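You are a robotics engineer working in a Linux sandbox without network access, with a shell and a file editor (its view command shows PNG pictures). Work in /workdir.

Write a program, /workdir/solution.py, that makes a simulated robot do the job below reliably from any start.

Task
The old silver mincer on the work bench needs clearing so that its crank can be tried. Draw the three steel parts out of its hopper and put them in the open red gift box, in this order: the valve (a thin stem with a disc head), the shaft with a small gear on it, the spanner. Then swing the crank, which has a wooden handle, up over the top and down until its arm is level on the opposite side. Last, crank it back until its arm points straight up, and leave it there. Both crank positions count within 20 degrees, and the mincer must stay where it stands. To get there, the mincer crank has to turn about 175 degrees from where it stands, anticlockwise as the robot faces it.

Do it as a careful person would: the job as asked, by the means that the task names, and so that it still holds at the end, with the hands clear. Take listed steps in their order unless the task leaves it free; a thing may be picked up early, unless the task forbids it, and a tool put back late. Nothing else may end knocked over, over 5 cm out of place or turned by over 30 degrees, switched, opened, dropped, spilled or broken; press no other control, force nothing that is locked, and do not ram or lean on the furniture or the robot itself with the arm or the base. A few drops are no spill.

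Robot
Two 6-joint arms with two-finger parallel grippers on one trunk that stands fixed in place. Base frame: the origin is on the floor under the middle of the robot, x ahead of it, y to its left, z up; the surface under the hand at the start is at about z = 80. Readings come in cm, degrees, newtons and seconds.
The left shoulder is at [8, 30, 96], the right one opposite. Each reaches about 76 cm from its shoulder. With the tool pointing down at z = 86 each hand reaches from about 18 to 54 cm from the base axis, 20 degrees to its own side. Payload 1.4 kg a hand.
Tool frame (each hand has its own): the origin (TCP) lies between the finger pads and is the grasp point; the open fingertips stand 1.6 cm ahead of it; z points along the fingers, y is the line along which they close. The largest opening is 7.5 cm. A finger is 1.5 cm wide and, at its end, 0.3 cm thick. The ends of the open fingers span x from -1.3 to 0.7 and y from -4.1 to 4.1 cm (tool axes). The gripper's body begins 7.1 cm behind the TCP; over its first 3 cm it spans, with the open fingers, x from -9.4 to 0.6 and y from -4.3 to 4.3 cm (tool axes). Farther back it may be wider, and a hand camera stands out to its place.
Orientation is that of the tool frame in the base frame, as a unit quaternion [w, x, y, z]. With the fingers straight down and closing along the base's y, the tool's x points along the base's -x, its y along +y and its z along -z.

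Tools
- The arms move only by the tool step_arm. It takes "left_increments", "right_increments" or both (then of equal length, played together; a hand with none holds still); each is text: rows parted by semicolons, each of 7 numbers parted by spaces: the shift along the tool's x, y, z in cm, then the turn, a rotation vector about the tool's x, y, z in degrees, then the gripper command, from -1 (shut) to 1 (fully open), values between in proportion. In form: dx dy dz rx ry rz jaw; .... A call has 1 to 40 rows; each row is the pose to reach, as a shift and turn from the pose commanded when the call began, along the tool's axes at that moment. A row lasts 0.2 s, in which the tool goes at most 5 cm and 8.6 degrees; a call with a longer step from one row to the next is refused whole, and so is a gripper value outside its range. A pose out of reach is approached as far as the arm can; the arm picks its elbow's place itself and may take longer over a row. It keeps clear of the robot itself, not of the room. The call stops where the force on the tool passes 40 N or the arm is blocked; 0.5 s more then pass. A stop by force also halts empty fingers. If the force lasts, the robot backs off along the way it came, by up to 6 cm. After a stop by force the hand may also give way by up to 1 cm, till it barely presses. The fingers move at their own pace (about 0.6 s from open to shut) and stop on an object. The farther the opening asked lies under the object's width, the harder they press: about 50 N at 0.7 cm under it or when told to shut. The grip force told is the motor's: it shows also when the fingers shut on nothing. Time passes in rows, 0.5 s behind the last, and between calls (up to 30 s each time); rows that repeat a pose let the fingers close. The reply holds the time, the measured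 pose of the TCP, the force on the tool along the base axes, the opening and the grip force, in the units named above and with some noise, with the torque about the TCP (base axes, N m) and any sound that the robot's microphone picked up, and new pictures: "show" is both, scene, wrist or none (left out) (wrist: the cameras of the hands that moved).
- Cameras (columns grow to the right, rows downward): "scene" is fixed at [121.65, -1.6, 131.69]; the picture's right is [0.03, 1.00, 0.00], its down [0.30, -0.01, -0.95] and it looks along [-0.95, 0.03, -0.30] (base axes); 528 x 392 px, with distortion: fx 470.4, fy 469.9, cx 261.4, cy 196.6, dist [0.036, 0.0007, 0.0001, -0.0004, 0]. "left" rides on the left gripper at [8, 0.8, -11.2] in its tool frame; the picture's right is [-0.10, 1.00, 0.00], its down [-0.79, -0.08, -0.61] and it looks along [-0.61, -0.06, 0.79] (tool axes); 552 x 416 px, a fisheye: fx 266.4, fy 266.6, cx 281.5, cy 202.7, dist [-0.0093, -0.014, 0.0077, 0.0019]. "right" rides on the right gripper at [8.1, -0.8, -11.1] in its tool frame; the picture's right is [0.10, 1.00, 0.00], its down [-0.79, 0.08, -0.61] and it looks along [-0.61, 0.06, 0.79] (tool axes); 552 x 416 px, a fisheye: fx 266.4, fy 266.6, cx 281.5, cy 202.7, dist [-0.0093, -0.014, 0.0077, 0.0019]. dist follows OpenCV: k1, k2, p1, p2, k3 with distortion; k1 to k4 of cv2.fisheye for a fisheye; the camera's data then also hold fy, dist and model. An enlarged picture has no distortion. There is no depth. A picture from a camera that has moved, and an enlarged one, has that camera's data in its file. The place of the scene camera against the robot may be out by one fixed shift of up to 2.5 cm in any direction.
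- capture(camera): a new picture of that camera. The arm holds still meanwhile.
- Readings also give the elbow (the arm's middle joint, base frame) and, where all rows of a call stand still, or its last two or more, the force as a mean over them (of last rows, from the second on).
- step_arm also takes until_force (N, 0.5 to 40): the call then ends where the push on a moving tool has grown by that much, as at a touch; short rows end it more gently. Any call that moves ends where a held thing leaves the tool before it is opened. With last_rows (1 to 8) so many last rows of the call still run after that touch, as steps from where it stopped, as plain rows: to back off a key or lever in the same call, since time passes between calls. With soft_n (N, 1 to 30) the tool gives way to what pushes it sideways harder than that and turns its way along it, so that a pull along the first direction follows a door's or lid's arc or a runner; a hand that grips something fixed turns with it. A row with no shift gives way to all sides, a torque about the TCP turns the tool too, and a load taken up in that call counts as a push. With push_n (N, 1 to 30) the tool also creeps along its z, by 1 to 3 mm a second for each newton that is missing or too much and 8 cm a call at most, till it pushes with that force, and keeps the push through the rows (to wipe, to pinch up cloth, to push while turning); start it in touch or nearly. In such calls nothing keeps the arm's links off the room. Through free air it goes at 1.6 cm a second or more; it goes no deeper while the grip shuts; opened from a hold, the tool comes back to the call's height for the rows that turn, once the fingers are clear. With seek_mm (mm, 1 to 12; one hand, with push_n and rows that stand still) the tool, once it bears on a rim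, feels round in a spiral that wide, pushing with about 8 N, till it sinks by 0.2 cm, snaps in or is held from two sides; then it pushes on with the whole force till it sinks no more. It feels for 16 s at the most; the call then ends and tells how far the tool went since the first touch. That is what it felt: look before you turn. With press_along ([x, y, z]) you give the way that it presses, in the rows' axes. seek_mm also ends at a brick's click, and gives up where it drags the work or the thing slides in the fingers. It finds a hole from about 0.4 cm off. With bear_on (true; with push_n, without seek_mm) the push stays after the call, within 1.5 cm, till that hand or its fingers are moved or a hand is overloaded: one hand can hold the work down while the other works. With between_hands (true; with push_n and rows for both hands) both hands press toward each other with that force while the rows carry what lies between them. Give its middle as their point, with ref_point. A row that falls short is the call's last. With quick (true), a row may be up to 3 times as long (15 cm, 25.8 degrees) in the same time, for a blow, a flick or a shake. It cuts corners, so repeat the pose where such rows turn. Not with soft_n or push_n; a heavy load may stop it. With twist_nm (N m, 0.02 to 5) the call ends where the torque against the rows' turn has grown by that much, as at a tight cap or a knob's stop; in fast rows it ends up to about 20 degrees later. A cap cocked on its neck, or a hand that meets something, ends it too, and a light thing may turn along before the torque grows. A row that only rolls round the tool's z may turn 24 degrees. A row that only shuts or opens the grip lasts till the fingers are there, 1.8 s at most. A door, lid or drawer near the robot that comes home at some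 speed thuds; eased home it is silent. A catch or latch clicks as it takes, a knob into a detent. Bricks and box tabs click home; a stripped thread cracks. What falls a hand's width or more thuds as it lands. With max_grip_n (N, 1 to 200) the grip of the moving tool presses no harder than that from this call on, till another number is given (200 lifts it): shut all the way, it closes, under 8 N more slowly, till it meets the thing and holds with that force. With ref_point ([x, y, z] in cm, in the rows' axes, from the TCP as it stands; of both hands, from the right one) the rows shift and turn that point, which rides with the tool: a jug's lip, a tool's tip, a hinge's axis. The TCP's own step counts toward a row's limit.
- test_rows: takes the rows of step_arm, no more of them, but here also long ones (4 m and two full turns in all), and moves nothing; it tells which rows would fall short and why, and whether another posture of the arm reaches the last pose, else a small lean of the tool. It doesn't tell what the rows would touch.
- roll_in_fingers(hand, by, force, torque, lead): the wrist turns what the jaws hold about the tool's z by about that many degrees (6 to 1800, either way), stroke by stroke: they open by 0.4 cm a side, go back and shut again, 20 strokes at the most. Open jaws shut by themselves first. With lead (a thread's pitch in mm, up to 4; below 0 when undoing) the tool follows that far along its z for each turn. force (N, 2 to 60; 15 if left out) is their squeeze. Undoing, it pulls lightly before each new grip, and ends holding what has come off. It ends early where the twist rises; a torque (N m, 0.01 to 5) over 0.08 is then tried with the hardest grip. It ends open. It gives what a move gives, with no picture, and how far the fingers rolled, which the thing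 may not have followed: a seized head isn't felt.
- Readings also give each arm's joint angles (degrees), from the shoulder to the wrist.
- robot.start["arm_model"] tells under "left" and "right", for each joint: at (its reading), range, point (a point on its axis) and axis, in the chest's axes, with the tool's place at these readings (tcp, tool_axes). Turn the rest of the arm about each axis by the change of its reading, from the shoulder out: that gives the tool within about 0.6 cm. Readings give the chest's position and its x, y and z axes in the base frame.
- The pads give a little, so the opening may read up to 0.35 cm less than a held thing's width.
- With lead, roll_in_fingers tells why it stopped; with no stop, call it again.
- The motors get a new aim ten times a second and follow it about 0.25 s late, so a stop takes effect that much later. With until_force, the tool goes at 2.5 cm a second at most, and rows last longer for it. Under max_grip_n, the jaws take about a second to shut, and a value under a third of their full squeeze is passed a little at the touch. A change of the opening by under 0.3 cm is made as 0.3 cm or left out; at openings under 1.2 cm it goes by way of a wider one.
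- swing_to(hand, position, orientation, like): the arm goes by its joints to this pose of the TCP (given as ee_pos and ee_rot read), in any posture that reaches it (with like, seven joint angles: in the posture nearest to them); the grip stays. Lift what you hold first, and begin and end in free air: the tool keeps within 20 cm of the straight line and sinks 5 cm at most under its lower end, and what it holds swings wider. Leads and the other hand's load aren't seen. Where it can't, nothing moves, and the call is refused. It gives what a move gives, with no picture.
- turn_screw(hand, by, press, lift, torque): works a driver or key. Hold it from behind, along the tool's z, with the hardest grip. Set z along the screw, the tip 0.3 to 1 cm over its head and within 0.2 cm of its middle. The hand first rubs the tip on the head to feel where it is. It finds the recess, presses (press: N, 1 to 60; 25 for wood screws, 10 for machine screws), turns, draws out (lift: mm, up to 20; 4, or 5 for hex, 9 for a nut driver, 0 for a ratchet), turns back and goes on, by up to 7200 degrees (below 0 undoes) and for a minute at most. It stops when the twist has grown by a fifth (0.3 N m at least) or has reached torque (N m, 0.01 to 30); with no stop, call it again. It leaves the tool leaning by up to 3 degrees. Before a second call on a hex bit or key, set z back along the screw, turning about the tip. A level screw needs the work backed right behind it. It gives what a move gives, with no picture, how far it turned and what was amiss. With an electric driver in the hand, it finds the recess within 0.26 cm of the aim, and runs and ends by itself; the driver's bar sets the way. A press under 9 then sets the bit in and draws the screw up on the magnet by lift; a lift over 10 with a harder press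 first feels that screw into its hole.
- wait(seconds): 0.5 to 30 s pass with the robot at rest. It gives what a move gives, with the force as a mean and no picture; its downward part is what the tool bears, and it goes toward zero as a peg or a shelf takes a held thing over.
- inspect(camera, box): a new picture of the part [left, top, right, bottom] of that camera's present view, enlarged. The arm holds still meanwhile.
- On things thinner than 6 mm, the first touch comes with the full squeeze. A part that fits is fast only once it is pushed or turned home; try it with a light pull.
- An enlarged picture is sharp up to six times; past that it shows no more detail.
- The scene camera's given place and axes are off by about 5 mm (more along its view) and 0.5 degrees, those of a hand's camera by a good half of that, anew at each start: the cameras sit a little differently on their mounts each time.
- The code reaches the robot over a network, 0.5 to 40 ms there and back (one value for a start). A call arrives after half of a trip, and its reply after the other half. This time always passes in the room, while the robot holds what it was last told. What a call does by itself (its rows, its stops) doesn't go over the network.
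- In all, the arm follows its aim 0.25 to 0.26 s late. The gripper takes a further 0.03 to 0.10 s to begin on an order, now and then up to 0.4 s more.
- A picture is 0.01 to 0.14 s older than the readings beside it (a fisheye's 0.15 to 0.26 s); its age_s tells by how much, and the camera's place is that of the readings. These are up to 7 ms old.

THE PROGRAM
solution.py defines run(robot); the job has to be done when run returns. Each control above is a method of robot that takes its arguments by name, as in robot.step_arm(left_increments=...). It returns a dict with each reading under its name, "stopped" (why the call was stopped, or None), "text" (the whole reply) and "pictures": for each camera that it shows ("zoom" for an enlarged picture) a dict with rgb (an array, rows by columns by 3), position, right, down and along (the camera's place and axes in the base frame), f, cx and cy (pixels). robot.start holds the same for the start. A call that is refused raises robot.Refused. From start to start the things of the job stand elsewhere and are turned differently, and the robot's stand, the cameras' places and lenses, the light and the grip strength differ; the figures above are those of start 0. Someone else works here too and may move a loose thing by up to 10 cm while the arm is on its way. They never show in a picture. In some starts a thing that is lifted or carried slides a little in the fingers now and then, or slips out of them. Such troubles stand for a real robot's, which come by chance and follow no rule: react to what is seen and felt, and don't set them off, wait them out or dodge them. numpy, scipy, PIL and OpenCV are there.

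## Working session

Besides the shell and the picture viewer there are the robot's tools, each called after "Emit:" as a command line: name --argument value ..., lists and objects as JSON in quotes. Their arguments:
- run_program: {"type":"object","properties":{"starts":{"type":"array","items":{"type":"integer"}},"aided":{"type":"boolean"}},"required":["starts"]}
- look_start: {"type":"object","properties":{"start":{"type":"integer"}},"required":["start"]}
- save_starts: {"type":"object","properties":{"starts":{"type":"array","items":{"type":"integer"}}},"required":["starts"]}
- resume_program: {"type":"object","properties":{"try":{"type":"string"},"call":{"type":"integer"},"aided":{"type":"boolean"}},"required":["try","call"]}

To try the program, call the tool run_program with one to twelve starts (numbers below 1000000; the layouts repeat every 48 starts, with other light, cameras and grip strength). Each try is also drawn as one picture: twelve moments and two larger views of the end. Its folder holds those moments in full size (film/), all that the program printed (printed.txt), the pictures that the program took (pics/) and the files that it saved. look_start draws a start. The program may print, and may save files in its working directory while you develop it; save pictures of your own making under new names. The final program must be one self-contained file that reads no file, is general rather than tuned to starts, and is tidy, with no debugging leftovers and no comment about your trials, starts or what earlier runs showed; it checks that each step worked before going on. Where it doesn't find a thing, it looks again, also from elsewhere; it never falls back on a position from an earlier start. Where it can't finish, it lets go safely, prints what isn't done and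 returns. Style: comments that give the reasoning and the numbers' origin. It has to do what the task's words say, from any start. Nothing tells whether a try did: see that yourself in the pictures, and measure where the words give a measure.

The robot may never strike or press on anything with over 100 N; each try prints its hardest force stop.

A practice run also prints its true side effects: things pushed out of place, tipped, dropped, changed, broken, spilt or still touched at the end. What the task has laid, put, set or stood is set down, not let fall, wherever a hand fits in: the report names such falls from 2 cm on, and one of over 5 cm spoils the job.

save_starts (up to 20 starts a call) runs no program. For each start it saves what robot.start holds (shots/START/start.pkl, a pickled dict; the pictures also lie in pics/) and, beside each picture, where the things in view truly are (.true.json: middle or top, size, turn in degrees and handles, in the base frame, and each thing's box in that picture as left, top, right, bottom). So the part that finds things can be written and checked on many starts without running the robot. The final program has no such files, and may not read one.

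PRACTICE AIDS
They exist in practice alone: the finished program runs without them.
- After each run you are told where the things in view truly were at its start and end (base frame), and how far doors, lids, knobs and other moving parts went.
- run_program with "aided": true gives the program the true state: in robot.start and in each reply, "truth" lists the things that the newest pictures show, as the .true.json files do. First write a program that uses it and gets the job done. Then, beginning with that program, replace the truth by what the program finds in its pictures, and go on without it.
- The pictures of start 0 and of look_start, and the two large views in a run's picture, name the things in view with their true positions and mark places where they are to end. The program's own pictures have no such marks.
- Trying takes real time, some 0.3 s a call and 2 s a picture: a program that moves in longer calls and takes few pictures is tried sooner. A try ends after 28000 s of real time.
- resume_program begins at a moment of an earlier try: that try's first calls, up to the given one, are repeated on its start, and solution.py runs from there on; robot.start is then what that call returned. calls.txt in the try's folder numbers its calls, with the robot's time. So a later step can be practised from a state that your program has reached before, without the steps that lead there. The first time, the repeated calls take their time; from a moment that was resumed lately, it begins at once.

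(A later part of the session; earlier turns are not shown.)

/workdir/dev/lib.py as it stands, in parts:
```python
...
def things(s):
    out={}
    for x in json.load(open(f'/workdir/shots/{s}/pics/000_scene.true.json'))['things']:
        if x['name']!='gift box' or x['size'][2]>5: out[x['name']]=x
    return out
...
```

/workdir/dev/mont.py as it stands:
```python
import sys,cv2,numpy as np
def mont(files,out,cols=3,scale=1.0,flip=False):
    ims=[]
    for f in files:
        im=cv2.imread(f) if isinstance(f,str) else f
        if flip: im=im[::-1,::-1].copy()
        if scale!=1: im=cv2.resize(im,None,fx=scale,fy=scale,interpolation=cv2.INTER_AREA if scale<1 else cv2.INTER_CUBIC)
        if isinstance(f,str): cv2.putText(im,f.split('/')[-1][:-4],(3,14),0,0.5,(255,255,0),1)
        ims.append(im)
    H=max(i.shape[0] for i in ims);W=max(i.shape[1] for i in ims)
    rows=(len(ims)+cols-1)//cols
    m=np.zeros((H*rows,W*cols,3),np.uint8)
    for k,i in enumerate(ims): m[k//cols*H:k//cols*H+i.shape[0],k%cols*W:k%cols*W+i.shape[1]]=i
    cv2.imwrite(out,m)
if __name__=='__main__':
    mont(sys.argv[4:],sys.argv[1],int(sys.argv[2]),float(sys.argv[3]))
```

```bash
cd /workdir && cat src/g_job.py
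```

```text
# ----------------------------------------------------------------------- job

TRIES = 6  # for each step
LIGHT = 12  # N: a grip that lifts the crank, yet lets its handle turn between the pads


def pinch(angle):
    """The right hand on the handle, in the mincer's frame. The box's rim may be right under the handle, so the
    fingertips end no lower than that, and come down steeply enough for the camera to clear the rim. As the handle
    rises, the hand rolls with it and tilts toward level, which keeps it in reach."""
    R = rot(X, np.interp(angle, [6, 50], [0, -30])) @ pointing(0, np.interp(angle, [-15, 6, 50], [30, 48, 66]))
    return backed(pose(apply(crank_turn(angle), [-5.5, -CRANK_RADIUS, 0]), R), 0.3)


def cage(angle):
    """The left hand's fingers to both sides of the handle, along it. Past the top the hand tilts down a little,
    or the wrist would be at its limit."""
    T = crank_turn(angle) @ pose([-6.2, -CRANK_RADIUS + 1, 0], rot(X, 90) @ pointing(0, 90))
    return pose(T[:3, 3], rot(Y, np.interp(angle, [90, 180], [0, 17])) @ T[:3, :3])


class Job(Scene):
    """The left hand draws each part by its head, as only it can reach them all along their sockets. It gives the
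    part to the right hand, which takes it by the waist and so can lay it flat in the box. Then the right hand
    lifts the crank into the left one's reach, and that one turns it."""

    def __init__(self, robot):
        super().__init__(robot)
        self.refusal = robot.Refused
        self.unsure = True  # whether everything has to be looked for anew
        self.squarely = False  # whether the part is held as the hand-over or the box needs it
        self.near_end = None  # see_near_end as it was when the part in the right hand was measured
        self.caged = False  # whether the handle is between the left fingers

    def persist(self, step):
        """Does a step; after any trouble, frees the hands, looks around and tries again. Tells whether it's done."""
        for _ in range(TRIES):
            try:
                if self.unsure:
                    self.survey()
                step()
                return True
            except (Trouble, self.refusal) as trouble:
                print("Trouble:", trouble)
                self.unsure = True
        return False

    def survey(self):
        """Takes the hands to their places of rest, and finds the mincer, its crank and the box."""
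        arms = sorted((self.left, self.right), key=lambda arm: arm.laden)
        if self.part and not arms[1].laden:
            self.track_loose(self.part, self.part_pose())  # a part that was lost doesn't go along with the hand
        self.caged, self.near_end = False, None
        for arm in arms:
            arm.withdraw()
        if not (self.belief["mincer"].any() and self.check_mincer()):
            self.find_mincer()
        self.find_crank(self.left)
        self.left.move(self.left.rest)
        if len(self.laid) < len(PARTS):
            self.find_box()
            self.see_mincer(self.right, self.right.look(), crank=True)  # ties the right arm to the left one's findings
        self.unsure = False

    def give_up(self):
        """Lays down what a hand still carries, and takes both hands away."""
        for arm in sorted((self.left, self.right), key=lambda arm: arm.laden):
            try:
                arm.withdraw()
                if arm.laden:
                    self.set_down(arm)
            except (Trouble, self.refusal) as trouble:
                print("Trouble:", trouble)

    # The parts

    def clear(self, part):
        """Takes a part from wherever it is into the box."""
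        for _ in range(10):
            if part in self.laid:
                return
            if (self.left.laden or self.right.laden) and not self.squarely:
                self.set_down(self.left if self.left.laden else self.right)
            elif self.right.laden:
                self.lay(part)
            elif self.left.laden:
                self.hand_over(part)
            elif part in self.seats:
                self.draw(part)
            else:
                self.find_part(part)
                if part not in self.laid and part not in self.seats:
                    self.pick_up(part)
        raise Trouble("the %s can't be brought into the box" % part.name)

    def carry(self, arm, hold):
        """From now on the part goes with the hand. The pads fix it across; along and between them it may be off."""
        arm.laden = True
        self.track(self.part, lambda: arm.pose, inv(hold), [0.4, 0.05, 0.3], [1, 6, 2])

    def reach_for(self, arms, plan, opening):
        """Brings the first hand for which the function plan finds a grasp of the part to about 9 cm before it.
        Gives that arm and its hold."""
        for arm in arms:
            grasp = plan(arm, self.part, self.part_pose(), self.obstacles(without=self.part))
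            if grasp is not None:
                arm.grip(opening)
                arm.follow(arm.way_back(grasp)[:5:-1])
                return arm, inv(self.part_pose()) @ grasp
        raise Trouble("the %s lies where no hand can take it" % self.part.name)

    def draw(self, part):
        """Takes a part out of the hopper: from its socket, or from where it leans if it has fallen back."""
        arm, hold, seat, opening = self.left, left_hold(part), self.seats[part], part.head_width + 2.5
        in_socket = seat is part.seat  # a socket leaves its part only a little play, about its mouth
        play = np.array([[0.05, 0.1, 0.15], [2, 1, 1]]) * (1 if in_socket else 4)
        self.track(part, lambda: self.mincer() @ seat @ pose(-4 * Z), pose(4 * Z), *play)
        if not in_socket:
            arm, hold = self.reach_for((self.left, self.right), hopper_grasp, opening)
        for back in (8, 2.5):
            arm.move(backed(self.part_pose() @ hold, back), within=0.3)
            self.see_seated(arm)
        arm.grip(opening)  # wide open, a finger would brush the next part
        arm.move(self.part_pose() @ hold, step=0.7, within=0.15)
        # A part that is free to turn may also end up held across a thinner side.
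        if not arm.shut_on(part.head_width) and (in_socket or not 0.1 < arm.width < part.head_width):
            raise Trouble("the %s hand has missed the %s" % (arm.side, part.name))
        start, T = arm.pose, self.part_pose()
        if in_socket:
            way, forces = T[:3, 2], (2, 2, 2, 3, 3, 4, 4, 5)
        else:  # the pull may be nearly level, and 4 N of that would slide the mincer
            way, forces = way_out(arm, part, T, self.obstacles(without=part)), (1.5, 1.5, 2, 2, 2.5)
        self.ease_out(arm, way, forces)
        del self.seats[part]
        self.squarely = in_socket
        self.carry(arm, hold)
        # It rises by its own length, to pass over the other parts. At a far mincer the hand has to tip up for that.
        top = shifted(start, 10.5 / way[2] * way)
        top = max((backed(top, back) @ pose(R=rot(Y, -tip)) for back in (0, 2, 4, 6) for tip in (0, 8, 16)),
                  key=lambda T: min(arm.slack(T), 1))
        arm.move(top, step=0.7, within=1.5)
        self.belief.loosen("mincer", [0.2, 0.2, 0, 1])
        arm.move(backed(top, 8))

    def ease_out(self, arm, way, forces):
        """Pulls with one force after another until the part has left its socket, which is under 3 cm deep. A part
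        wedges under a side load of over a seventh of the pull, so the pull is kept straight."""
        start, risen = arm.pose, 0
        for force in forces:
            arm.pull([shifted(start, (risen + by) * way) for by in np.arange(0, 1.6, 0.25)], force)
            risen = (arm.pose[:3, 3] - start[:3, 3]) @ way
            if risen > 3.7:
                return
        arm.send([arm.joints])  # no more pull, or the hand would spring up as it lets go
        raise Trouble("the %s sticks in the hopper" % self.part.name)

    def laying(self, part, held, width):
        rods = mincer_rods(self.mincer(), self.angle())
        return Laying(self.right, part, held, width + 1, self.box(), self.laid.values(), rods).best()

    def choose_hold(self, part):
        """The right hand's hold on the part, and the width there. By the waist, the part is laid flat. Where the
        handle stands over the box and leaves too little room for that, it goes in head first, held by its tail."""
        best, worth = None, -np.inf
        holds = (right_hold(part.waist_at, LEAD), part.waist_width), (right_hold(-4.2, 55), part.tail_width)
        for hold, width in holds:
            merit = self.laying(part, inv(hold), width)[1]
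            if merit > worth:
                best, worth = (hold, width), merit
            if worth > 0.6:
                break
        if best is None:
            raise Trouble("there is no way into the box for the " + part.name)
        return best

    def meeting(self):
        """The right tool's pose where the hands meet: over the bench, above the crank and before the hopper."""
        return pose(apply(self.mincer(), [-8, -4, 17]), pointing(45, 90))

    def hand_over(self, part):
        left, right = self.left, self.right
        hold, width = self.choose_hold(part)
        left.move(self.meeting() @ inv(hold) @ left_hold(part), within=0.6)
        self.measure_part(lambda: self.see_loose(left))
        right.grip(4.5)
        right.move(backed(self.part_pose() @ hold, 9))
        right.move(backed(self.part_pose() @ hold, 5), within=0.4)
        self.see_held(right, left)
        right.move(backed(self.part_pose() @ hold, 2.5), within=0.3)
        if not any([self.see_held(left, right), self.see_held(right, left)]):
            raise Trouble("the %s isn't seen between the hands" % part.name)
        right.move(self.part_pose() @ hold, step=0.7, within=0.15)
        if not right.shut_on(width):
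            self.belief.loosen("part", [0.5, 0, 0.5, 0, 6, 0])
            raise Trouble("the right hand has missed the " + part.name)
        left.grip(part.head_width + 2.5)
        self.carry(right, hold)
        self.near_end = None
        left.move(backed(left.pose, 6), step=1.5)
        left.grip(7.5)
        self.measure_in_right()

    def measure_part(self, see):
        """Finds a held part with the function see; where that fails, allows for a slide and looks again."""
        if not see():
            self.belief.loosen("part", [1, 0.1, 1, 3, 15, 3])
            if not see():
                raise Trouble("the %s isn't seen in the hand" % self.part.name)

    def measure_in_right(self):
        """Measures how the right hand holds its part, with the left camera, which sees it from the side."""
        self.measure_part(lambda: self.see_held(self.left, self.right))
        self.near_end = self.see_near_end()
        self.left.move(shifted(self.left.pose, [-2, 10, 2]))

    def show_part(self):
        """Brings the part in the right hand before the left camera, to measure it anew."""
        self.right.move(self.meeting())
        self.left.move(backed(pose(self.part_pose()[:3, 3] + 4 * Z, pointing(-45, 90)), 8))
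        self.belief.loosen("part", [0.5, 0, 0.5, 0, 8, 0])
        self.measure_in_right()

    def height(self):
        return self.right.pose[2, 3] - self.box()[2, 3]

    def on_way(self, way, height):
        """The tool's pose on a way into the box, at a height over the bench."""
        return self.box() @ tool_poses(np.array([[np.interp(height, way[:, 2], column) for column in way.T]]))[0]

    def before_way(self, way, up, back):
        top = self.on_way(way, way[-1, 2])
        return shifted(top, up * Z - back * unit((top[:3, 3] - self.right.base) * [1, 1, 0]))

    def come_over_box(self, part):
        """Plans the way into the box and goes to just before it, until a look from there finds the box where
        the plan had it. Gives that way, or None where there is none."""
        arm = self.right
        for _ in range(5):
            box, (way, _) = self.box(), self.laying(part, inv(arm.pose) @ self.part_pose(), arm.width + 0.2)
            if way is None:
                return None
            if norm(self.before_way(way, 2, 4)[:3, 3] - arm.pose[:3, 3]) > 4:
                arm.move(self.before_way(way, 7, 7))
            arm.move(self.before_way(way, 2, 4), within=0.6)
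            if not self.check_box():
                self.find_box()
            elif norm(self.box()[:3, 3] - box[:3, 3]) < 0.8:
                return way
        raise Trouble("the gift box doesn't stay in one place")

    def descend(self, way, to):
        """Goes down the way to a height, or until something holds the hand up. It goes 1.5 cm at a time, so that
        it can't press on the light box with more than a few newtons, and comes back to the way before each."""
        arm, goal = self.right, self.height()
        while goal > to:
            for _ in range(3):
                here = self.on_way(way, self.height())
                if norm(here[:2, 3] - arm.pose[:2, 3]) > 0.3:
                    arm.move(here)
            goal = max(min(goal, self.height()) - 1.5, to)
            for _ in range(3):
                arm.move(self.on_way(way, goal), step=0.8)
                if self.height() < goal + 0.5:
                    break
            else:
                return

    def lay(self, part):
        """Lays the part in the right hand on the box's floor."""
        arm = self.right
        if self.near_end is None:
            self.show_part()
        way = self.come_over_box(part)
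        if way is None:  # not with this hold, so the part has to be taken anew
            self.set_down(arm)
            return
        width, box, top = arm.width, self.box(), way[-1, 2]
        try:
            arm.move(self.on_way(way, top), step=2)
            self.descend(way, top - 4.5)  # to about 1 cm over the rim
            if not self.check_box() or norm(self.box()[:3, 3] - box[:3, 3]) > 1.5:
                raise Trouble("the gift box has moved")
            if norm(self.see_near_end() - self.near_end) > 0.055:  # 0.5 cm at the end's distance of 9 cm
                raise Trouble("the %s has slid in the fingers" % part.name)
            self.descend(way, way[0, 2])
            # It may come to rest on the valve's disc, the highest thing in the box; anything higher is the rim.
            if apply(inv(self.box()) @ self.part_pose(), part.shape.corners)[:, 2].min() > BOX_FLOOR + 4:
                raise Trouble("the %s is held up over the box's floor" % part.name)
            self.laid[part] = inv(self.box()) @ self.part_pose()
            arm.grip(width + 1.2)
        finally:
            arm.follow([self.on_way(way, height) for height in [*np.arange(self.height() + 1, top, 1.2), top]])
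        # The near wall or another part may hide it in the box; then the fingers tell whether it has stayed there.
        if not self.search_floor(part) and arm.shut_on(width):
            del self.laid[part]
            arm.laden = True
            raise Trouble("the %s has come up with the fingers" % part.name)
        arm.move(self.before_way(way, 2, 4))
        arm.grip(7.5)
        arm.move(self.before_way(way, 8, 9))

    def pick_up(self, part):
        """Takes a part from the bench: with the right hand if that can, else with the left one."""
        arm, hold = self.reach_for((self.right, self.left), bench_grasp, part.lying_width + 2)
        for back in (7, 3):
            arm.move(backed(self.part_pose() @ hold, back), step=1.5, within=0.3)
            if not self.see_loose(arm, good=0.22):  # seen end on, the outline is a poor one
                raise Trouble("the %s isn't seen from close by" % part.name)
        arm.move(backed(self.part_pose() @ hold, 1.2), step=0.6, within=0.2)
        arm.move(backed(self.part_pose() @ hold, -0.5), step=0.6)  # the tips touch the bench with a newton or two
        if not arm.shut_on(part.lying_width):
            raise Trouble("the %s hand has missed the %s" % (arm.side, part.name))
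        self.squarely, self.near_end = arm is self.right, None
        self.carry(arm, hold)
        arm.withdraw()

    def set_down(self, arm):
        """Lays the part in a hand on the free bench before the mincer."""
        arm.withdraw()
        place = bench_place(arm, self.part, inv(arm.pose) @ self.part_pose(), self.mincer(), self.right,
                            self.obstacles())
        if place is None:
            raise Trouble("there is no room on the bench for the " + self.part.name)
        arm.follow(arm.way_back(place)[:0:-1])
        arm.move(place, step=0.6, within=0.4)
        self.track_loose(self.part, self.part_pose())
        arm.grip(arm.width + 1.2)
        arm.withdraw()

    # The crank

    def swing(self, arm, hold, to):
        """Takes the hand along the crank's circle, 3 degrees a row. The crank is about where the hand gets to."""
        def hand_angle():
            _, y, z = apply(inv(self.mincer()), arm.pose[:3, 3])
            return 90 + np.degrees(np.arctan2(y, z))

        start = hand_angle()
        arm.follow([self.mincer() @ hold(angle) for angle in np.linspace(start, to, 2 + int(abs(to - start) / 3))[1:]])
        self.belief.reset("crank", hand_angle(), 3)

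    def come_to_handle(self, arm, hold, backs):
        for back in backs:
            arm.move(backed(self.mincer() @ hold(self.angle()), back), within=0.4)
            if not self.see_crank(arm, arm.look()):
                raise Trouble("the crank isn't where it was")
        arm.move(self.mincer() @ hold(self.angle()), step=1, within=0.25)
        if not arm.shut_on(HANDLE_WIDTH, LIGHT):
            raise Trouble("the %s hand has missed the handle" % arm.side)

    def lift_crank(self):
        """The right hand lifts the handle to the angle that both arms reach best. Friction holds it there."""
        left, right = self.left, self.right
        change = max(range(35, 56, 5), key=lambda angle: min(right.slack(backed(self.mincer() @ pinch(angle), 5)),
                                                             left.slack(self.mincer() @ cage(angle - 5))))
        right.grip(5.5)
        right.move(backed(self.mincer() @ pinch(self.angle()), 12))
        self.come_to_handle(right, pinch, (10, 4))
        self.swing(right, pinch, change)
        right.grip(6)
        right.move(backed(right.pose, 5), step=1.5)
        right.move(shifted(right.pose, [-7, -5, 2]))
        right.move(right.rest)
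        self.find_crank(left)

    def cage_handle(self):
        """The left fingers feel for the handle and then stand 0.9 cm off it on both sides. So they turn the crank
        but can't pull the loose mincer along where the hand strays from the circle."""
        arm = self.left
        if not self.check_mincer():
            raise Trouble("the mincer isn't where it was")
        self.find_crank(arm)
        if self.angle() < 25 or arm.slack(self.mincer() @ cage(self.angle())) < 0:
            self.lift_crank()
        self.come_to_handle(arm, cage, (9, 4))
        arm.grip(4.2)
        self.caged = True

    def push_crank(self, goal):
        """Turns the crank to an angle, with a look at least every 45 degrees."""
        if not self.caged:
            self.cage_handle()
        for _ in range(8):
            left_to_go = goal - self.angle()
            if abs(left_to_go) < 4:
                return
            # The finger that pushes stands 3 degrees behind the hand's middle.
            self.swing(self.left, cage, self.angle() + np.clip(left_to_go, -45, 45) + 3 * np.sign(left_to_go))
            if not self.see_crank(self.left, self.left.look()):
                raise Trouble("the handle has left the fingers")
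        raise Trouble("the crank doesn't come to %d degrees" % goal)

    def crank_back(self):
        """Turns the crank upright, and checks from a distance that it stays so."""
        arm = self.left
        self.push_crank(90)
        self.caged = False
        arm.grip(7.5)
        arm.move(backed(arm.pose, 9), step=1.5)
        if not self.check_mincer():
            raise Trouble("the mincer isn't where it was")
        self.find_crank(arm)
        if abs(self.angle() - 90) > 10:  # half of what the task allows
            raise Trouble("the crank hasn't stayed upright")
        arm.move(arm.rest)


def run(robot):
    job = Job(robot)
    steps = [("the %s into the gift box" % part.name, partial(job.clear, part)) for part in PARTS]
    steps += [("the crank over to level", partial(job.push_crank, 180)), ("the crank back to upright", job.crank_back)]
    for done, (_, step) in enumerate(steps):
        if not job.persist(step):
            job.give_up()
            print("Not done:", "; ".join(name for name, _ in steps[done:]))
            return
    print("Done: the three parts are in the gift box, and the crank has been over and stands upright.")
```

```bash
cd /workdir && cat src/z_debug.py dev/x_slip.py dev/sm.py dev/lib.py; ls dev
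```

```text
# ======== development hooks (never part of the final file)
import pickle, time, os, traceback
np.set_printoptions(suppress=True, precision=2, linewidth=170)
_LOG = None; _N = [0]; _KEEP = []
def log(*a):
    global _LOG
    if _LOG is None: _LOG = open('log.txt', 'w')
    print(*a, file=_LOG, flush=True)
def overlay(view, items, flip=True):
    im = view.rgb[..., ::-1].copy()
    for shape, T, col, screens in items:
        m = Match(view, shape, T, np.zeros(3), screens, np.zeros(6)); m.sample(3)
        for u in m.trace()[1]:
            if 0 <= u[0] < im.shape[1] - 1 and 0 <= u[1] < im.shape[0] - 1: im[int(u[1] + .5), int(u[0] + .5)] = col
    return im[::-1, ::-1].copy() if flip else im
_fit = fit
def fit(view, shape, guess, centre, doubt, screens=(), **kw):
    t = time.time(); m = _fit(view, shape, guess, centre, doubt, screens, **kw)
    names = [f.name for f in traceback.extract_stack()[:-1]]
    if names[-1] == 'score' or kw.get('finalists') == 3: return m
    who = [n for n in names if n not in ('sight', '<listcomp>', '<genexpr>', 'best_fit', '<lambda>')][-1]
    _N[0] += 1
    if who == 'search_part': log('DIST %d %.2f' % (_N[0], m.distinctness()), m.pose[:3, 3])
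    log('  fit %d %s q %.2f n %d score %.0f d %s %s chi %.1f (%.1fs)' % (_N[0], who, m.quality, m.count, m.score, m.d[:3], np.degrees(m.d[3:]), m.d @ inv(doubt) @ m.d, time.time() - t))
    if SAVE and who in ('search_part', 'see_loose'): pickle.dump(dict(pose=m.pose, points=m.points, along=m.along, q=m.quality, who=who), open('m%03d.pkl' % _N[0], 'wb'))
    if SAVE:
        im = overlay(view, [(shape, m.pose, (0, 255, 0), screens)])
        cv2.putText(im, '%d %s %.2f' % (_N[0], who, m.quality), (3, 14), 0, .5, (255, 255, 0), 1); cv2.imwrite('f%03d.jpg' % _N[0], im, [1, 93])
    return m
SAVE = __name__ != 'offline'
_send, _move, _look = Arm.send, Arm.move, Arm.look
def send(self, aims, **kw):
    try: ok = _send(self, aims, **kw)
    except Trouble as t: log('STOP', t, self.pose[:3, 3]); raise
    r = self.reply; s = self.side
    snd = [l for l in r['text'].split('\n') if 'sound' in l.lower() or 'heard' in l.lower()]
    log('    %6.1f %s n%d p %s w %.2f/%.1f g %.0f F %s lead %s %s %s' % (r['clock'], s[0], len(aims), self.pose[:3, 3], self.width, self.opening, r[s + '_grasp_force'], np.array(r[s + '_wrist_force']), self.aim - self.joints, r['stopped'] or '', snd or ''))
    if not ok: log('REACH', [f.name for f in traceback.extract_stack()[-5:-1]], self.joints, [l[-70:] for l in r['text'].split('\n') if 'out of reach' in l])
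    if snd: log('HEARD', snd)
    return ok
def move(self, goal, *a, **kw):
    _move(self, goal, *a, **kw); e = nudge_between(goal, self.pose, goal[:3, 3])
    log('  move', self.side, traceback.extract_stack()[-2].name, goal[:3, 3], 'err', e[:3], '%.1f' % np.degrees(norm(e[3:])), 'slack %.1f' % self.slack(goal))
def look(self, *a, **kw):
    v = _look(self, *a, **kw)
    if KEEP:
        _N[0] += 1
        who = [f.name for f in traceback.extract_stack()[:-1] if f.name != 'close_up'][-1]
        pickle.dump(dict(view={k: x for k, x in v.__dict__.items() if k not in ('maps', 'shades')}, hand=self.pose, joints=self.joints, width=self.width, side=self.side, who=who, state=self.belief.state.copy(), truth=_TRUTH.copy(), cov=self.belief.covariance.copy(), arms=_JOB and {a.side: (a.joints, a.width, a.mount, a.laden, a.lens.pose) for a in (_JOB[0].left, _JOB[0].right)}, track=_JOB and _JOB[0].part and (_JOB[0].anchor(), _JOB[0].nominal), job=_JOB and dict(seats={p.name: T for p, T in _JOB[0].seats.items()}, part=_JOB[0].part and _JOB[0].part.name)), open('v%03d.pkl' % _N[0], 'wb'))
    return v
KEEP = True
_TRUTH, _JOB = {}, []
_init = Job.__init__
def _job_init(self, robot):
    for n in ('capture', 'inspect'):
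        def g(_f=getattr(robot, n), **kw):
            r = _f(**kw); _TRUTH.clear(); _TRUTH.update({x['name']: x for x in r.get('truth', []) if x['name'] in ('engine valve', 'pinion shaft', 'old spanner')}); return r
        try: setattr(robot, n, g)
        except Exception: pass
    _init(self, robot); _JOB.append(self)
Job.__init__ = _job_init
Arm.send, Arm.move, Arm.look = send, move, look
def _trace(name, after):
    f = getattr(Job, name)
    def g(self, *a, **kw):
        log('> ' + name, *[getattr(x, 'name', getattr(x, 'side', x if np.ndim(x) < 2 and not callable(x) else '')) for x in a])
        try: r = f(self, *a, **kw)
        except Exception as t: log('TROUBLE in', name, repr(t)); raise
        if after: log('NOTE', name, after(self, r, *a))
        return r
    setattr(Job, name, g)
_held = lambda j, arm: nudge_between(np.eye(4), inv(j.nominal) @ inv(arm.pose) @ j.part_pose(), np.zeros(3)) * [1, 1, 1, 57, 57, 57]
_where = lambda j: '%s at %s axis %s' % (j.part.name, j.part_pose()[:3, 3], j.part_pose()[:3, 2])
for _n, _a in dict(survey=lambda j, r: (j.belief['mincer'], j.angle(), j.belief['box']), draw=None, ease_out=None, hand_over=None, lay=None, pick_up=None, set_down=lambda j, r, a: _where(j), show_part=None,
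        find_part=lambda j, r, p: (_where(j), 'laid' if p in j.laid else 'seated' if p in j.seats else 'bench'), search_hopper=None, search_box_for=None, search_bench=None,
        search_floor=lambda j, r, p: (r, j.laid.get(p, np.eye(4))[:3, 3]), measure_in_right=lambda j, r: _held(j, j.right), laying=lambda j, r, *a: round(r[1], 2),
        see_near_end=lambda j, r: None if j.near_end is None else round(norm(r - j.near_end), 3), descend=lambda j, r, way, to: round(j.height() - to, 1),
        find_crank=lambda j, r, a: round(j.angle(), 1), swing=lambda j, r, a, h, to: (round(to), round(j.angle(), 1)), push_crank=lambda j, r, g: round(j.angle(), 1), lift_crank=None, give_up=None).items(): _trace(_n, _a)
def truth(r, name):
    for x in r.get('truth', []):
        if x['name'] == name and (name != 'gift box' or x['size'][2] > 5): return x

# practice fault: each part is let go once at a random moment of its carry
_send2 = Arm.send
_F = dict(rng=None, rows={}, due={})
def send2(self, aims, **kw):
    j = _JOB[0] if _JOB else None
    if j and self.laden and j.part is not None:
        if _F['rng'] is None: _F['rng'] = np.random.default_rng(int(self.robot.start['pictures']['scene']['rgb'].astype(int).sum()) + SALT)
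        n = j.part.name
        due = _F['due'].setdefault(n, int(_F['rng'].integers(1, 36))); done = _F['rows'].get(n, 0)
        _F['rows'][n] = done + len(aims)
        if done < due <= done + len(aims):
            _send2(self, aims[:due - done], **kw)
            log('FAULT drop', n, self.side, 'row', due, 'at', j.part_pose()[:3, 3])
            self.robot.step_arm(**{self.side + '_increments': '0 0 0 0 0 0 %.2f' % ((self.width + 1.5) / 3.75 - 1)})
            self.robot.wait(seconds=1)
            return _send2(self, [self.aim])
    return _send2(self, aims, **kw)
Arm.send = send2
SALT = 0
import sys,glob,re,collections
V='-v' in sys.argv; Q='-q' in sys.argv
for pat in [a for a in sys.argv[1:] if a[0]!='-']:
  for run in sorted(glob.glob('/workdir/runs/%s*'%pat)):
    print('==',run.split('/')[-1]); q=collections.defaultdict(list); t=0; notes=collections.defaultdict(list)
    for l in open(run+'/log.txt'):
        m=re.match(r'  fit (\d+) (\w+) q ([\d.]+) n (\d+).*chi ([\d.]+)',l)
        if m:
            if m[2]!="search_part": q[m[2]].append('%s%s'%(m[3][2:],'(#%s chi%.0f)'%(m[1],float(m[5])) if float(m[3])<.33 or float(m[5])>20 else ''))
            continue
        m=re.match(r'\s+([\d.]+) [lr] n',l)
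        if m: t=m[1]; continue
        m=re.match(r'  move (\w+) (\w+) \[(.*?)\] err \[(.*?)\]',l)
        if m:
            if sum(float(x)**2 for x in m[4].split())>(1.6**2): print('  ',t,l.strip()[:120])
            continue
        if l.startswith("DIST"): notes["dist"].append("#%s:%s"%(l.split()[1],l.split()[2][2:])) if float(l.split()[2])>.09 else None; continue
        m=re.match(r'NOTE (laying|see_near_end|descend|find_crank|swing|push_crank|search_floor) (.*)',l)
        if m:
            if m[2]!='None': notes[m[1]].append(re.sub(r'np.float64|, array.*|[()]','',m[2]).replace(', ','>'))
            continue
        if re.match(r'(STOP|TROUBLE|REACH|HEARD|FAULT|NOTE find_part|NOTE set_down|.*Error'+('|NOTE|> )' if V else ')'),l): print('  ',t,l.strip()[:170])
    print('   ',' | '.join('%s %s'%(k,' '.join(v)) for k,v in notes.items()))
    for k,v in q.items():
        v=v if Q else [x for x in v if '#' in x]
        if v: print('   ',k,' '.join(v))
"""load the sources for offline tests"""
import sys,glob,os,pickle,json
sys.path.insert(0,'/workdir/dev')
from mont import mont
_g={'__name__':'offline'}
for f in sorted(glob.glob('/workdir/src/[a-y]_*.py')): exec(compile(open(f).read(),f,'exec'),_g)
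_src=open('/workdir/src/z_debug.py').read()
exec(_src[_src.index('def overlay'):_src.index('_fit = fit')]+_src[_src.index('def truth'):],_g)
globals().update({k:v for k,v in _g.items() if not k.startswith('__')})
np.set_printoptions(suppress=True,precision=2,linewidth=170)
def start(s): return pickle.load(open(f'/workdir/shots/{s}/start.pkl','rb'))
def things(s):
    out={}
    for x in json.load(open(f'/workdir/shots/{s}/pics/000_scene.true.json'))['things']:
        if x['name']!='gift box' or x['size'][2]>5: out[x['name']]=x
    return out
def loadview(f):
    d=pickle.load(open(f,'rb')); v=View.__new__(View); v.__dict__.update(d['view'],maps={}); v.shades=blurred(np.log(v.rgb.astype(np.float32)+25),0.9); d['view']=v; return d
class Fake:
    def __init__(s,n): s.start=start(n)
arm.py
ba.py
base.py
build.sh
c1.py
e1.py
e2.py
e3.py
e4.py
e5.py
e6.py
fs.py
grid.py
h1.py
handerr.pkl
k1.py
lib.py
m.png
m1.png
m2.png
mk.sh
model.py
model2.py
mont.py
par.pkl
r1.py
r9.py
rect.py
scenes0.png
scenes1.png
scenes2.png
shift.pkl
show.py
sm.py
solution_011.py
t1.py
t2.py
t3.py
t4.py
t5.py
t6.py
t7.py
t8.py
tri.py
u1.py
u2.py
u3.py
u4.py
u5.py
u6.py
u7.py
u8.py
u9.py
vis.py
x_draw.py
x_head.py
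x_slip.py
```

```bash
cd /workdir && ls runs | tail -30; d=$(ls -d runs/025*119*); grep -n "" $d/log.txt | awk '/> lay spanner/{f=1} f' | head -90 | cut -c1-200
```

```text
022_start0
022_start1022
022_start3
022_start55
023_start108
023_start109
023_start110
023_start111
023_start113
023_start115
023_start116
023_start117
023_start119
023_start120
023_start121
023_start55
024_start110
024_start115
024_start116
024_start117
024_start119
024_start55
025_start117
025_start119
025_start122
025_start123
025_start124
025_start125
025_start126
025_start136
345:> lay spanner
346:> laying spanner  0.42000000000000004
347:NOTE laying 0.64
348:     237.3 r n12 p [ 47.67 -20.03 108.62] w 0.22/0.0 g 60 F [-8.3 -1.5 -6.9] lead [-0.23  1.01 -2.01  0.32 -0.25  0.3 ]  
349:  move right come_over_box [ 48.11 -20.28 108.65] err [-0.44  0.25 -0.03] 0.8 slack 1.3
350:     238.4 r n3 p [ 51.15 -19.63 103.13] w 0.22/0.0 g 60 F [5.6 1.8 3.7] lead [-0.06  0.33 -0.79 -0.31 -0.36  0.39]  
351:  move right come_over_box [ 51.04 -19.61 103.65] err [ 0.12 -0.02 -0.52] 0.5 slack 2.7
352:  fit 114 see_box q 0.60 n 213 score 95 d [ 0.34 -0.01 -0.29] [-0.11 -0.7  -0.54] chi 2.6 (0.5s)
353:  fit 115 see_crank q 0.58 n 84 score 36 d [-0.    0.09 -0.01] [ 0.03  0.02 -0.08] chi 0.0 (0.1s)
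354:     240.2 r n3 p [ 54.95 -18.77 101.43] w 0.22/0.0 g 60 F [-11.9  -2.3  -6.1] lead [ 0.18  0.33 -1.33  0.04 -0.42  0.28]  
355:  move right lay [ 54.95 -18.73 101.65] err [ 0.   -0.04 -0.22] 0.4 slack 1.0
356:> descend  17.284358554750746
357:     241.2 r n2 p [ 55.01 -18.75  99.96] w 0.22/0.0 g 60 F [10.8  2.5  4.7] lead [ 0.18 -1.39  0.71 -1.56 -0.37  0.31]  
358:  move right descend [ 55.01 -18.73  99.93] err [ 0.   -0.02  0.03] 0.3 slack 1.4
359:     242.2 r n2 p [ 55.2  -18.86  97.63] w 0.22/0.0 g 60 F [-12.5  -2.6  -4.3] lead [-0.13  0.49 -1.48  0.12  0.25 -0.36]  
360:  move right descend [ 55.14 -18.92  98.43] err [ 0.06  0.06 -0.79] 0.3 slack 1.4
361:     242.9 r n1 p [ 55.08 -19.08  96.88] w 0.22/0.0 g 60 F [-12.5  -2.4  -5.3] lead [-0.25  0.37 -2.    0.55  0.33 -0.4 ]  
362:  move right descend [ 55.13 -19.16  97.15] err [-0.05  0.08 -0.27] 0.4 slack 1.0
363:NOTE descend -0.3
364:  fit 117 see_box q 0.58 n 269 score 115 d [-0.16  0.03  0.05] [ 0.2  -0.25  0.5 ] chi 0.2 (0.5s)
365:  fit 118 see_crank q 0.59 n 97 score 42 d [-0.08 -0.03 -0.09] [-0.34  0.36 -0.26] chi 0.7 (0.1s)
366:> see_near_end
367:  fit 120 see_near_end q 0.30 n 63 score 9 d [-0.2  -0.05 -0.14] [-1.79  3.51  1.23] chi 1.8 (0.7s)
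368:NOTE see_near_end 0.026
369:> descend  6.784358554750748
370:     245.3 r n2 p [ 55.06 -19.18  94.07] w 0.22/0.0 g 60 F [8.7 2.3 1.7] lead [-0.21  0.07 -3.11  0.98  0.24 -0.56]  
371:  move right descend [ 55.26 -19.19  95.38] err [-0.2   0.01 -1.32] 1.4 slack 1.2
372:     246.3 r n2 p [ 54.94 -19.17  91.5 ] w 0.22/0.0 g 60 F [8.  2.6 1. ] lead [-0.28 -0.13 -2.99  0.81  0.37 -0.4 ]  
373:  move right descend [ 55.39 -19.09  92.57] err [-0.45 -0.08 -1.07] 1.5 slack 1.8
374:     247.0 r n1 p [ 55.54 -19.01  92.69] w 0.22/0.0 g 60 F [-3.3 -0.2 -3.2] lead [-0.2  -0.48 -2.06  0.01 -0.01 -0.26]  
375:  move right descend [ 55.38 -19.12  91.5 ] err [0.16 0.11 1.2 ] 1.4 slack 2.2
376:     248.1 r n3 p [ 55.44 -19.27  91.38] w 0.22/0.0 g 60 F [-4.5 -1.4 -0.7] lead [-0.13  0.76 -1.36  0.02 -0.27  0.21]  
377:  move right descend [ 55.37 -19.13  91.07] err [ 0.07 -0.14  0.32] 0.5 slack 2.4
378:     249.2 r n3 p [ 55.24 -19.27  89.53] w 0.22/0.0 g 60 F [-10.8  -3.   -2.2] lead [ 0.15  0.45 -0.81 -0.72 -0.19  0.17]  
379:  move right descend [ 55.38 -19.12  89.57] err [-0.14 -0.14 -0.04] 0.6 slack 3.0
380:     250.2 r n2 p [ 55.49 -19.    88.2 ] w 0.22/0.0 g 60 F [8.1 1.  0. ] lead [ 0.15 -1.6   0.26 -1.57  0.22 -0.11]  
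381:  move right descend [ 55.48 -18.97  88.03] err [ 0.01 -0.03  0.17] 0.5 slack 4.3
382:     251.1 r n2 p [ 55.6  -19.22  87.29] w 0.22/0.0 g 60 F [-4.5 -1.3 -1. ] lead [ 0.27 -0.4  -1.18 -1.03 -0.95  0.7 ]  
383:  move right descend [ 55.82 -19.22  86.67] err [-0.22 -0.    0.62] 0.8 slack 5.0
384:     251.9 r n1 p [ 55.95 -19.1   87.16] w 0.22/0.0 g 60 F [-11.6  -3.6   0.5] lead [ 0.2   1.31 -2.13 -0.42 -0.99  0.49]  
385:  move right descend [ 55.82 -19.22  86.67] err [0.13 0.12 0.49] 0.9 slack 5.0
386:NOTE descend 0.5
387:     252.9 r n1 p [ 56.32 -19.2   87.25] w 1.42/1.4 g 0 F [-4.  -0.8  0. ] lead [ 0.27  1.28 -2.05  0.33 -0.59  0.56]  ['heard: thud']
388:HEARD ['heard: thud']
389:     256.0 r n13 p [ 55.23 -18.94 101.82] w 1.42/1.4 g 0 F [7.2 2.4 4.1] lead [ 0.13  0.12 -0.2  -0.12  0.09 -0.2 ]  
390:> search_floor spanner
391:DIST 123 0.14 [ 58.33 -18.05  81.04]
392:  fit 123 search_part q 0.50 n 144 score 50 d [ 0.28 -0.03 -0.02] [ 0.41  0.52 -0.22] chi 0.4 (0.8s)
393:DIST 124 0.00 [ 58.91 -18.87  81.08]
394:  fit 124 search_part q 0.37 n 114 score 24 d [ 0.85 -0.85  0.02] [ 0.62  0.22 -0.92] chi 2.6 (0.2s)
395:NOTE search_floor (False, array([ 0.56, -3.3 ,  4.87]))
396:     259.6 r n1 p [ 55.12 -18.88 101.68] w 0.00/0.0 g 44 F [-6.7 -2.7 -3.3] lead [ 0.09  0.08 -0.35 -0.28 -0.1  -0.06]  
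397:     260.5 r n2 p [ 51.   -19.67 104.02] w 0.00/0.0 g 44 F [8.9 1.8 5.9] lead [ 0.13 -0.85  1.37 -1.76 -0.02 -0.04]  
398:  move right lay [ 50.93 -19.63 103.67] err [ 0.07 -0.04  0.35] 0.2 slack 2.8
399:     261.7 r n1 p [ 50.97 -19.61 103.51] w 7.42/7.5 g 0 F [ 1.8 -0.1  0. ] lead [ 0.02 -0.7   0.02 -0.89  0.08 -0.01]  
400:     262.8 r n3 p [ 46.54 -20.68 109.1 ] w 7.42/7.5 g 0 F [-1.3 -0.1 -4.3] lead [-0.04 -1.84  0.14 -0.14 -0.    0.02]  
401:  move right lay [ 46.06 -20.76 109.67] err [ 0.47  0.08 -0.58] 0.5 slack 1.4
402:> push_crank 180
403:     265.5 l n11 p [ 49.52  16.72 104.91] w 7.50/7.5 g 0 F [-0.4  0.8 -1. ] lead [-0.46 -0.96  1.15 -0.19  0.44  0.15]  
404:  move left check_mincer [ 49.37  16.53 104.82] err [0.16 0.19 0.09] 0.2 slack 7.5
405:  fit 126 see_mincer q 0.33 n 426 score 77 d [-0.5   0.34 -0.74] [0.31 1.15 0.29] chi 1.7 (1.1s)
406:> find_crank left
407:  fit 128 see_crank q 0.56 n 70 score 28 d [-0.    0.02  0.33] [-1.14  0.02 -0.17] chi 0.5 (0.1s)
408:NOTE find_crank 6.3
409:> lift_crank
410:     268.2 r n1 p [ 46.54 -20.69 109.37] w 5.54/5.5 g 0 F [4.5 1.2 3.2] lead [ 0.03 -1.59  0.32 -0.09 -0.1   0.08]  
411:     269.8 r n5 p [ 50.18 -12.6  100.52] w 5.54/5.5 g 0 F [3.3 2.7 1.8] lead [ 0.4  -0.1   0.22 -0.46 -0.88  0.21]  
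412:  move right lift_crank [ 50.11 -12.48 100.93] err [ 0.07 -0.12 -0.41] 0.4 slack 7.8
413:     270.5 r n1 p [ 51.28 -12.48  99.39] w 5.54/5.5 g 0 F [0.6 0.9 1. ] lead [-0.28  0.4  -1.14 -0.36 -0.03 -0.14]  
414:  move right come_to_handle [ 51.6  -12.5   99.59] err [-0.33  0.03 -0.2 ] 0.3 slack 8.1
415:  fit 130 see_crank q 0.58 n 99 score 42 d [0.34 0.01 0.36] [ 0.72 -0.27 -0.03] chi 0.8 (0.5s)
416:     272.1 r n3 p [ 56.24 -12.8   95.58] w 5.54/5.5 g 0 F [-5.3 -1.   0.1] lead [ 0.12  0.48 -1.17 -0.4  -0.31 -0.2 ]  
417:  move right come_to_handle [ 56.19 -12.57  95.53] err [ 0.05 -0.23  0.05] 0.4 slack 8.8
418:  fit 132 see_crank q 0.51 n 117 score 42 d [-0.04 -0.16 -0.23] [ 0.2   0.33 -0.21] chi 0.5 (0.4s)
419:     274.2 r n5 p [ 58.9  -12.48  92.85] w 5.54/5.5 g 0 F [-4.3 -1.6  0.2] lead [-0.23  0.78 -1.47 -0.5   0.07 -0.62]  
420:     274.9 r n1 p [ 59.15 -12.65  92.92] w 5.54/5.5 g 0 F [-6.  -1.8 -0.6] lead [-0.29  0.84 -1.42 -0.54  0.3  -0.33]  
421:  move right come_to_handle [ 59.14 -12.63  92.83] err [ 0.01 -0.02  0.1 ] 0.4 slack 8.6
422:     278.0 r n1 p [ 59.36 -12.7   92.92] w 2.13/0.0 g 11 F [-2.7 -0.7  0.8] lead [-0.19  0.47 -0.89 -0.59  0.3  -0.09]  
423:> swing right  45
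424:     281.1 r n13 p [ 58.82  -8.46 102.06] w 2.11/0.0 g 10 F [-9.5 -8.8 -4.8] lead [ 0.57 -0.03 -1.7  -2.49 -0.22 -0.54]  
425:NOTE swing (45, np.float64(40.8))
426:     282.1 r n1 p [ 59.    -8.14 102.37] w 6.02/6.0 g 0 F [-3.2 -3.  -3.3] lead [ 0.4  -0.1  -1.44 -1.65 -0.22 -0.54]  
427:     283.4 r n4 p [ 54.52  -7.   104.89] w 6.02/6.0 g 0 F [4.9 3.7 0.8] lead [ 0.34 -0.9   0.13 -0.09 -0.58  0.13]  
428:  move right lift_crank [ 54.58  -7.02 104.42] err [-0.06  0.02  0.47] 0.2 slack 5.2
429:     284.5 r n3 p [ 47.46 -11.76 107.01] w 6.02/6.0 g 0 F [5.7 4.  2.4] lead [-0.02 -1.24  0.74 -0.91 -0.26 -0.55]  
430:  move right lift_crank [ 47.52 -12.   106.89] err [-0.06  0.24  0.12] 0.3 slack 5.1
431:     287.4 r n11 p [ 52.69 -42.08 108.26] w 6.02/6.0 g 0 F [-7.3  2.7 -5.7] lead [-0.2   0.35 -0.6  -0.13  0.5   0.16]  
432:  move right lift_crank [ 52.84 -42.   108.  ] err [-0.14 -0.08  0.26] 0.9 slack 5.5
433:> find_crank left
434:  fit 134 see_crank q 0.63 n 76 score 36 d [-0.05 -0.39 -0.39] [ 3.11 -0.13 -0.31] chi 1.3 (0.1s)
```

```bash
cd /workdir && grep -l "Laying" dev/*.py; cat dev/h1.py | head -40; python - <<'E'
import sys; sys.path.insert(0,'dev')
from lib import *
t=things(23)
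for k in ('gift box',): print(t[k])
print([ (k,v.get('middle')) for k,v in t.items()])
E
```

```text
dev/u2.py
from lib import *
import lib,time,collections
rng=np.random.default_rng(int(sys.argv[1]) if len(sys.argv)>1 else 0)
sc=Scene(Fake(0)); sc.belief.state[:24]=0
mouth=pose([5.84,-0.42,4.71],rot(Y,-4.1)@rot(X,-1.6)@rot(Z,-28.6))
def rest(part,others):
    while True:
        a=rng.uniform(0,2*np.pi); b=a+np.pi+rng.normal(0,.7)
        tail=apply(pose([5.74,-.54,rng.uniform(.4,1.2)],rot(Z,-28.6)),rng.uniform(.2,.85)*np.array([2.94*np.cos(a),3.9*np.sin(a),0]))
        rim=apply(mouth,[3.2*np.cos(b),4.3*np.sin(b),.2]); z=unit(rim-tail); y=unit(np.cross(z,rng.normal(size=3) if part is not SPANNER else Z+.5*rng.normal(size=3)))
        T=pose(tail+5.3*z,np.c_[np.cross(y,z),y,z])
        if not others or Shape(others).distance(apply(T,part.shape.wire(.4))).min()>0: return T
for k,part in enumerate(PARTS):
    cnt=collections.Counter(); t0=time.time()
    for i in range(30):
        px,py=rng.choice([55.2,60.2,65.2]),rng.choice([.1,5.1,10.1])
        sc.belief.reset('mincer',[px,py,90.7,0],.1); sc.belief.reset('box',[px-4,-28,80,10],.1)
        sc.left.rest[0,3]=sc.right.rest[0,3]=px-14
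        sc.seats={p:p.seat for p in PARTS[k+1:]}
        T=rest(part,[pc for p in PARTS[k+1:] for pc in placed(p.seat,p.shape.pieces)])
        ob=sc.obstacles(); r=[hopper_grasp(arm,part,sc.mincer()@T,ob) is not None for arm in (sc.left,sc.right)]
        cnt['L' if r[0] else 'R' if r[1] else '-']+=1
        if not any(r): print('  none',part.name,px,py,T[:3,3],T[:3,2])
    print(part.name,dict(cnt),'%.1fs'%((time.time()-t0)/60))
{'name': 'gift box', 'centre': [58.1, -14.7, 84.8], 'size': [13.1, 13.1, 9.7], 'yaw': -71.0, 'tilt': 0, 'foot_top_z': [80.0, 89.7], 'box': [209, 288, 291, 384]}
[('engine valve', None), ('gift box', None), ('pinion shaft', None), ('old spanner', None), ('mincer crank', None), ('strap drawer', None), ('tag drawer', None), ('ribbon bracelet', None), ('leather key fob', None), ('mincer ornament', None), ('care card', None), ('sponge', None)]
```

```bash
cd /workdir && cat dev/u2.py | head -30; python - <<'E'
import sys; sys.path.insert(0,'dev')
from lib import *
t=things(23)
for k in t: print(k,t[k])
E
```

```text
from lib import *
import time
class A:
    base=np.array([6,-30,96.]); offsets=np.zeros(6); slack=Arm.slack
def layout(s):
    t=things(s); b=t['gift box']
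    return pose([*b['centre'][:2],80],rot(Z,b['yaw'])), pose(t['mincer crank']['pivot'])
if __name__=='__main__':
  for s in map(int,sys.argv[1:]):
    box,minc=layout(s); out='%2d box %s'%(s,box[:2,3].round(0))
    t=time.time()
    for part in PARTS:
      for at,lead,w in ((part.waist_at,26,part.waist_width),(-4.2,55,part.tail_width)):
        held=inv(right_hold(at,lead)); L=Laying(A(),part,held,w+1,box,[],mincer_rods(minc,5.7))
        way,merit=L.best()
        if way is None: out+=' | none'; continue
        T=box@tool_poses(way); fall=(T[0]@held)[2,3]-80.7-part.rests_at
        j=solve_joints(A.base,T[-1])[0]
        out+=' | %s%s m%5.2f f%.1f t%2.0f r%3.0f n%3.0f s%.1f'%(part.name[:2],'W' if at>-3 else 'T',merit,fall,np.degrees(np.arccos(-T[0,2,2])),j[5],j[3],A().slack(T).min())
        if merit>.6: break
    print(out,'%.0fs'%(time.time()-t),flush=True)
engine valve {'name': 'engine valve', 'centre': [73.3, 5.3, 97.8], 'size': [3.5, 3.5, 10.8], 'yaw': 65.0, 'tilt': 27, 'foot_top_z': [92.2, 103.4], 'box': [360, 211, 385, 254]}
gift box {'name': 'gift box', 'centre': [58.1, -14.7, 84.8], 'size': [13.1, 13.1, 9.7], 'yaw': -71.0, 'tilt': 0, 'foot_top_z': [80.0, 89.7], 'box': [209, 288, 291, 384]}
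pinion shaft {'name': 'pinion shaft', 'centre': [69.8, 1.8, 98.0], 'size': [2.3, 2.3, 11.3], 'yaw': 65.0, 'tilt': 15, 'foot_top_z': [92.2, 103.7], 'box': [338, 219, 351, 258]}
old spanner {'name': 'old spanner', 'centre': [72.0, 5.2, 97.5], 'size': [2.4, 0.4, 9.8], 'yaw': 65.0, 'tilt': 9, 'foot_top_z': [92.4, 102.5], 'box': [356, 216, 368, 252]}
mincer crank {'name': 'mincer crank', 'centre': [62.6, -6.6, 91.9], 'handles': [[59.9, -12.1, 92.4]], 'moves': 'turns', 'axis': [-1.0, 0.0, 0.0], 'pivot': [65.2, 5.1, 90.7], 'now': -56.8, 'shut_open': [0.0, 360.0], 'box': [248, 254, 329, 307]}
strap drawer {'name': 'strap drawer', 'centre': [65.7, -30.0, 66.9], 'handles': [[44.2, -30.0, 68.0]], 'moves': 'slides', 'axis': [-1.0, 0.0, 0.0], 'now': 0.0, 'shut_open': [0.0, 32.0]}
tag drawer {'name': 'tag drawer', 'centre': [65.7, 20.5, 66.9], 'handles': [[44.2, 20.5, 68.0]], 'moves': 'slides', 'axis': [-1.0, 0.0, 0.0], 'now': 0.0, 'shut_open': [0.0, 32.0]}
ribbon bracelet {'name': 'ribbon bracelet', 'centre': [77.5, 29.0, 81.1], 'size': [6.2, 6.2, 2.2], 'yaw': -90.0, 'tilt': 0, 'foot_top_z': [80.0, 82.2], 'box': [387, 248, 413, 269]}
leather key fob {'name': 'leather key fob', 'centre': [80.0, -25.9, 80.3], 'size': [6.1, 2.4, 0.6], 'yaw': -90.0, 'tilt': 0, 'foot_top_z': [80.0, 80.6]}
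mincer ornament {'name': 'mincer ornament', 'centre': [75.8, 4.9, 87.8], 'size': [10.0, 19.8, 15.7], 'yaw': 90.0, 'tilt': 0, 'foot_top_z': [80.0, 95.7], 'box': [326, 239, 424, 329]}
care card {'name': 'care card', 'centre': [78.5, -12.2, 80.1], 'size': [12.7, 7.6, 0.2], 'yaw': -90.0, 'tilt': 0, 'foot_top_z': [80.0, 80.2], 'box': [334, 349, 393, 395]}
sponge {'name': 'sponge', 'centre': [80.0, 45.0, 81.6], 'corners': [[84.5, 42.0, 82.9], [84.5, 48.0, 80.3], [75.5, 48.0, 80.3], [75.5, 42.0, 80.3]], 'top_z': 83.2, 'box': [399, 218, 439, 244]}
```

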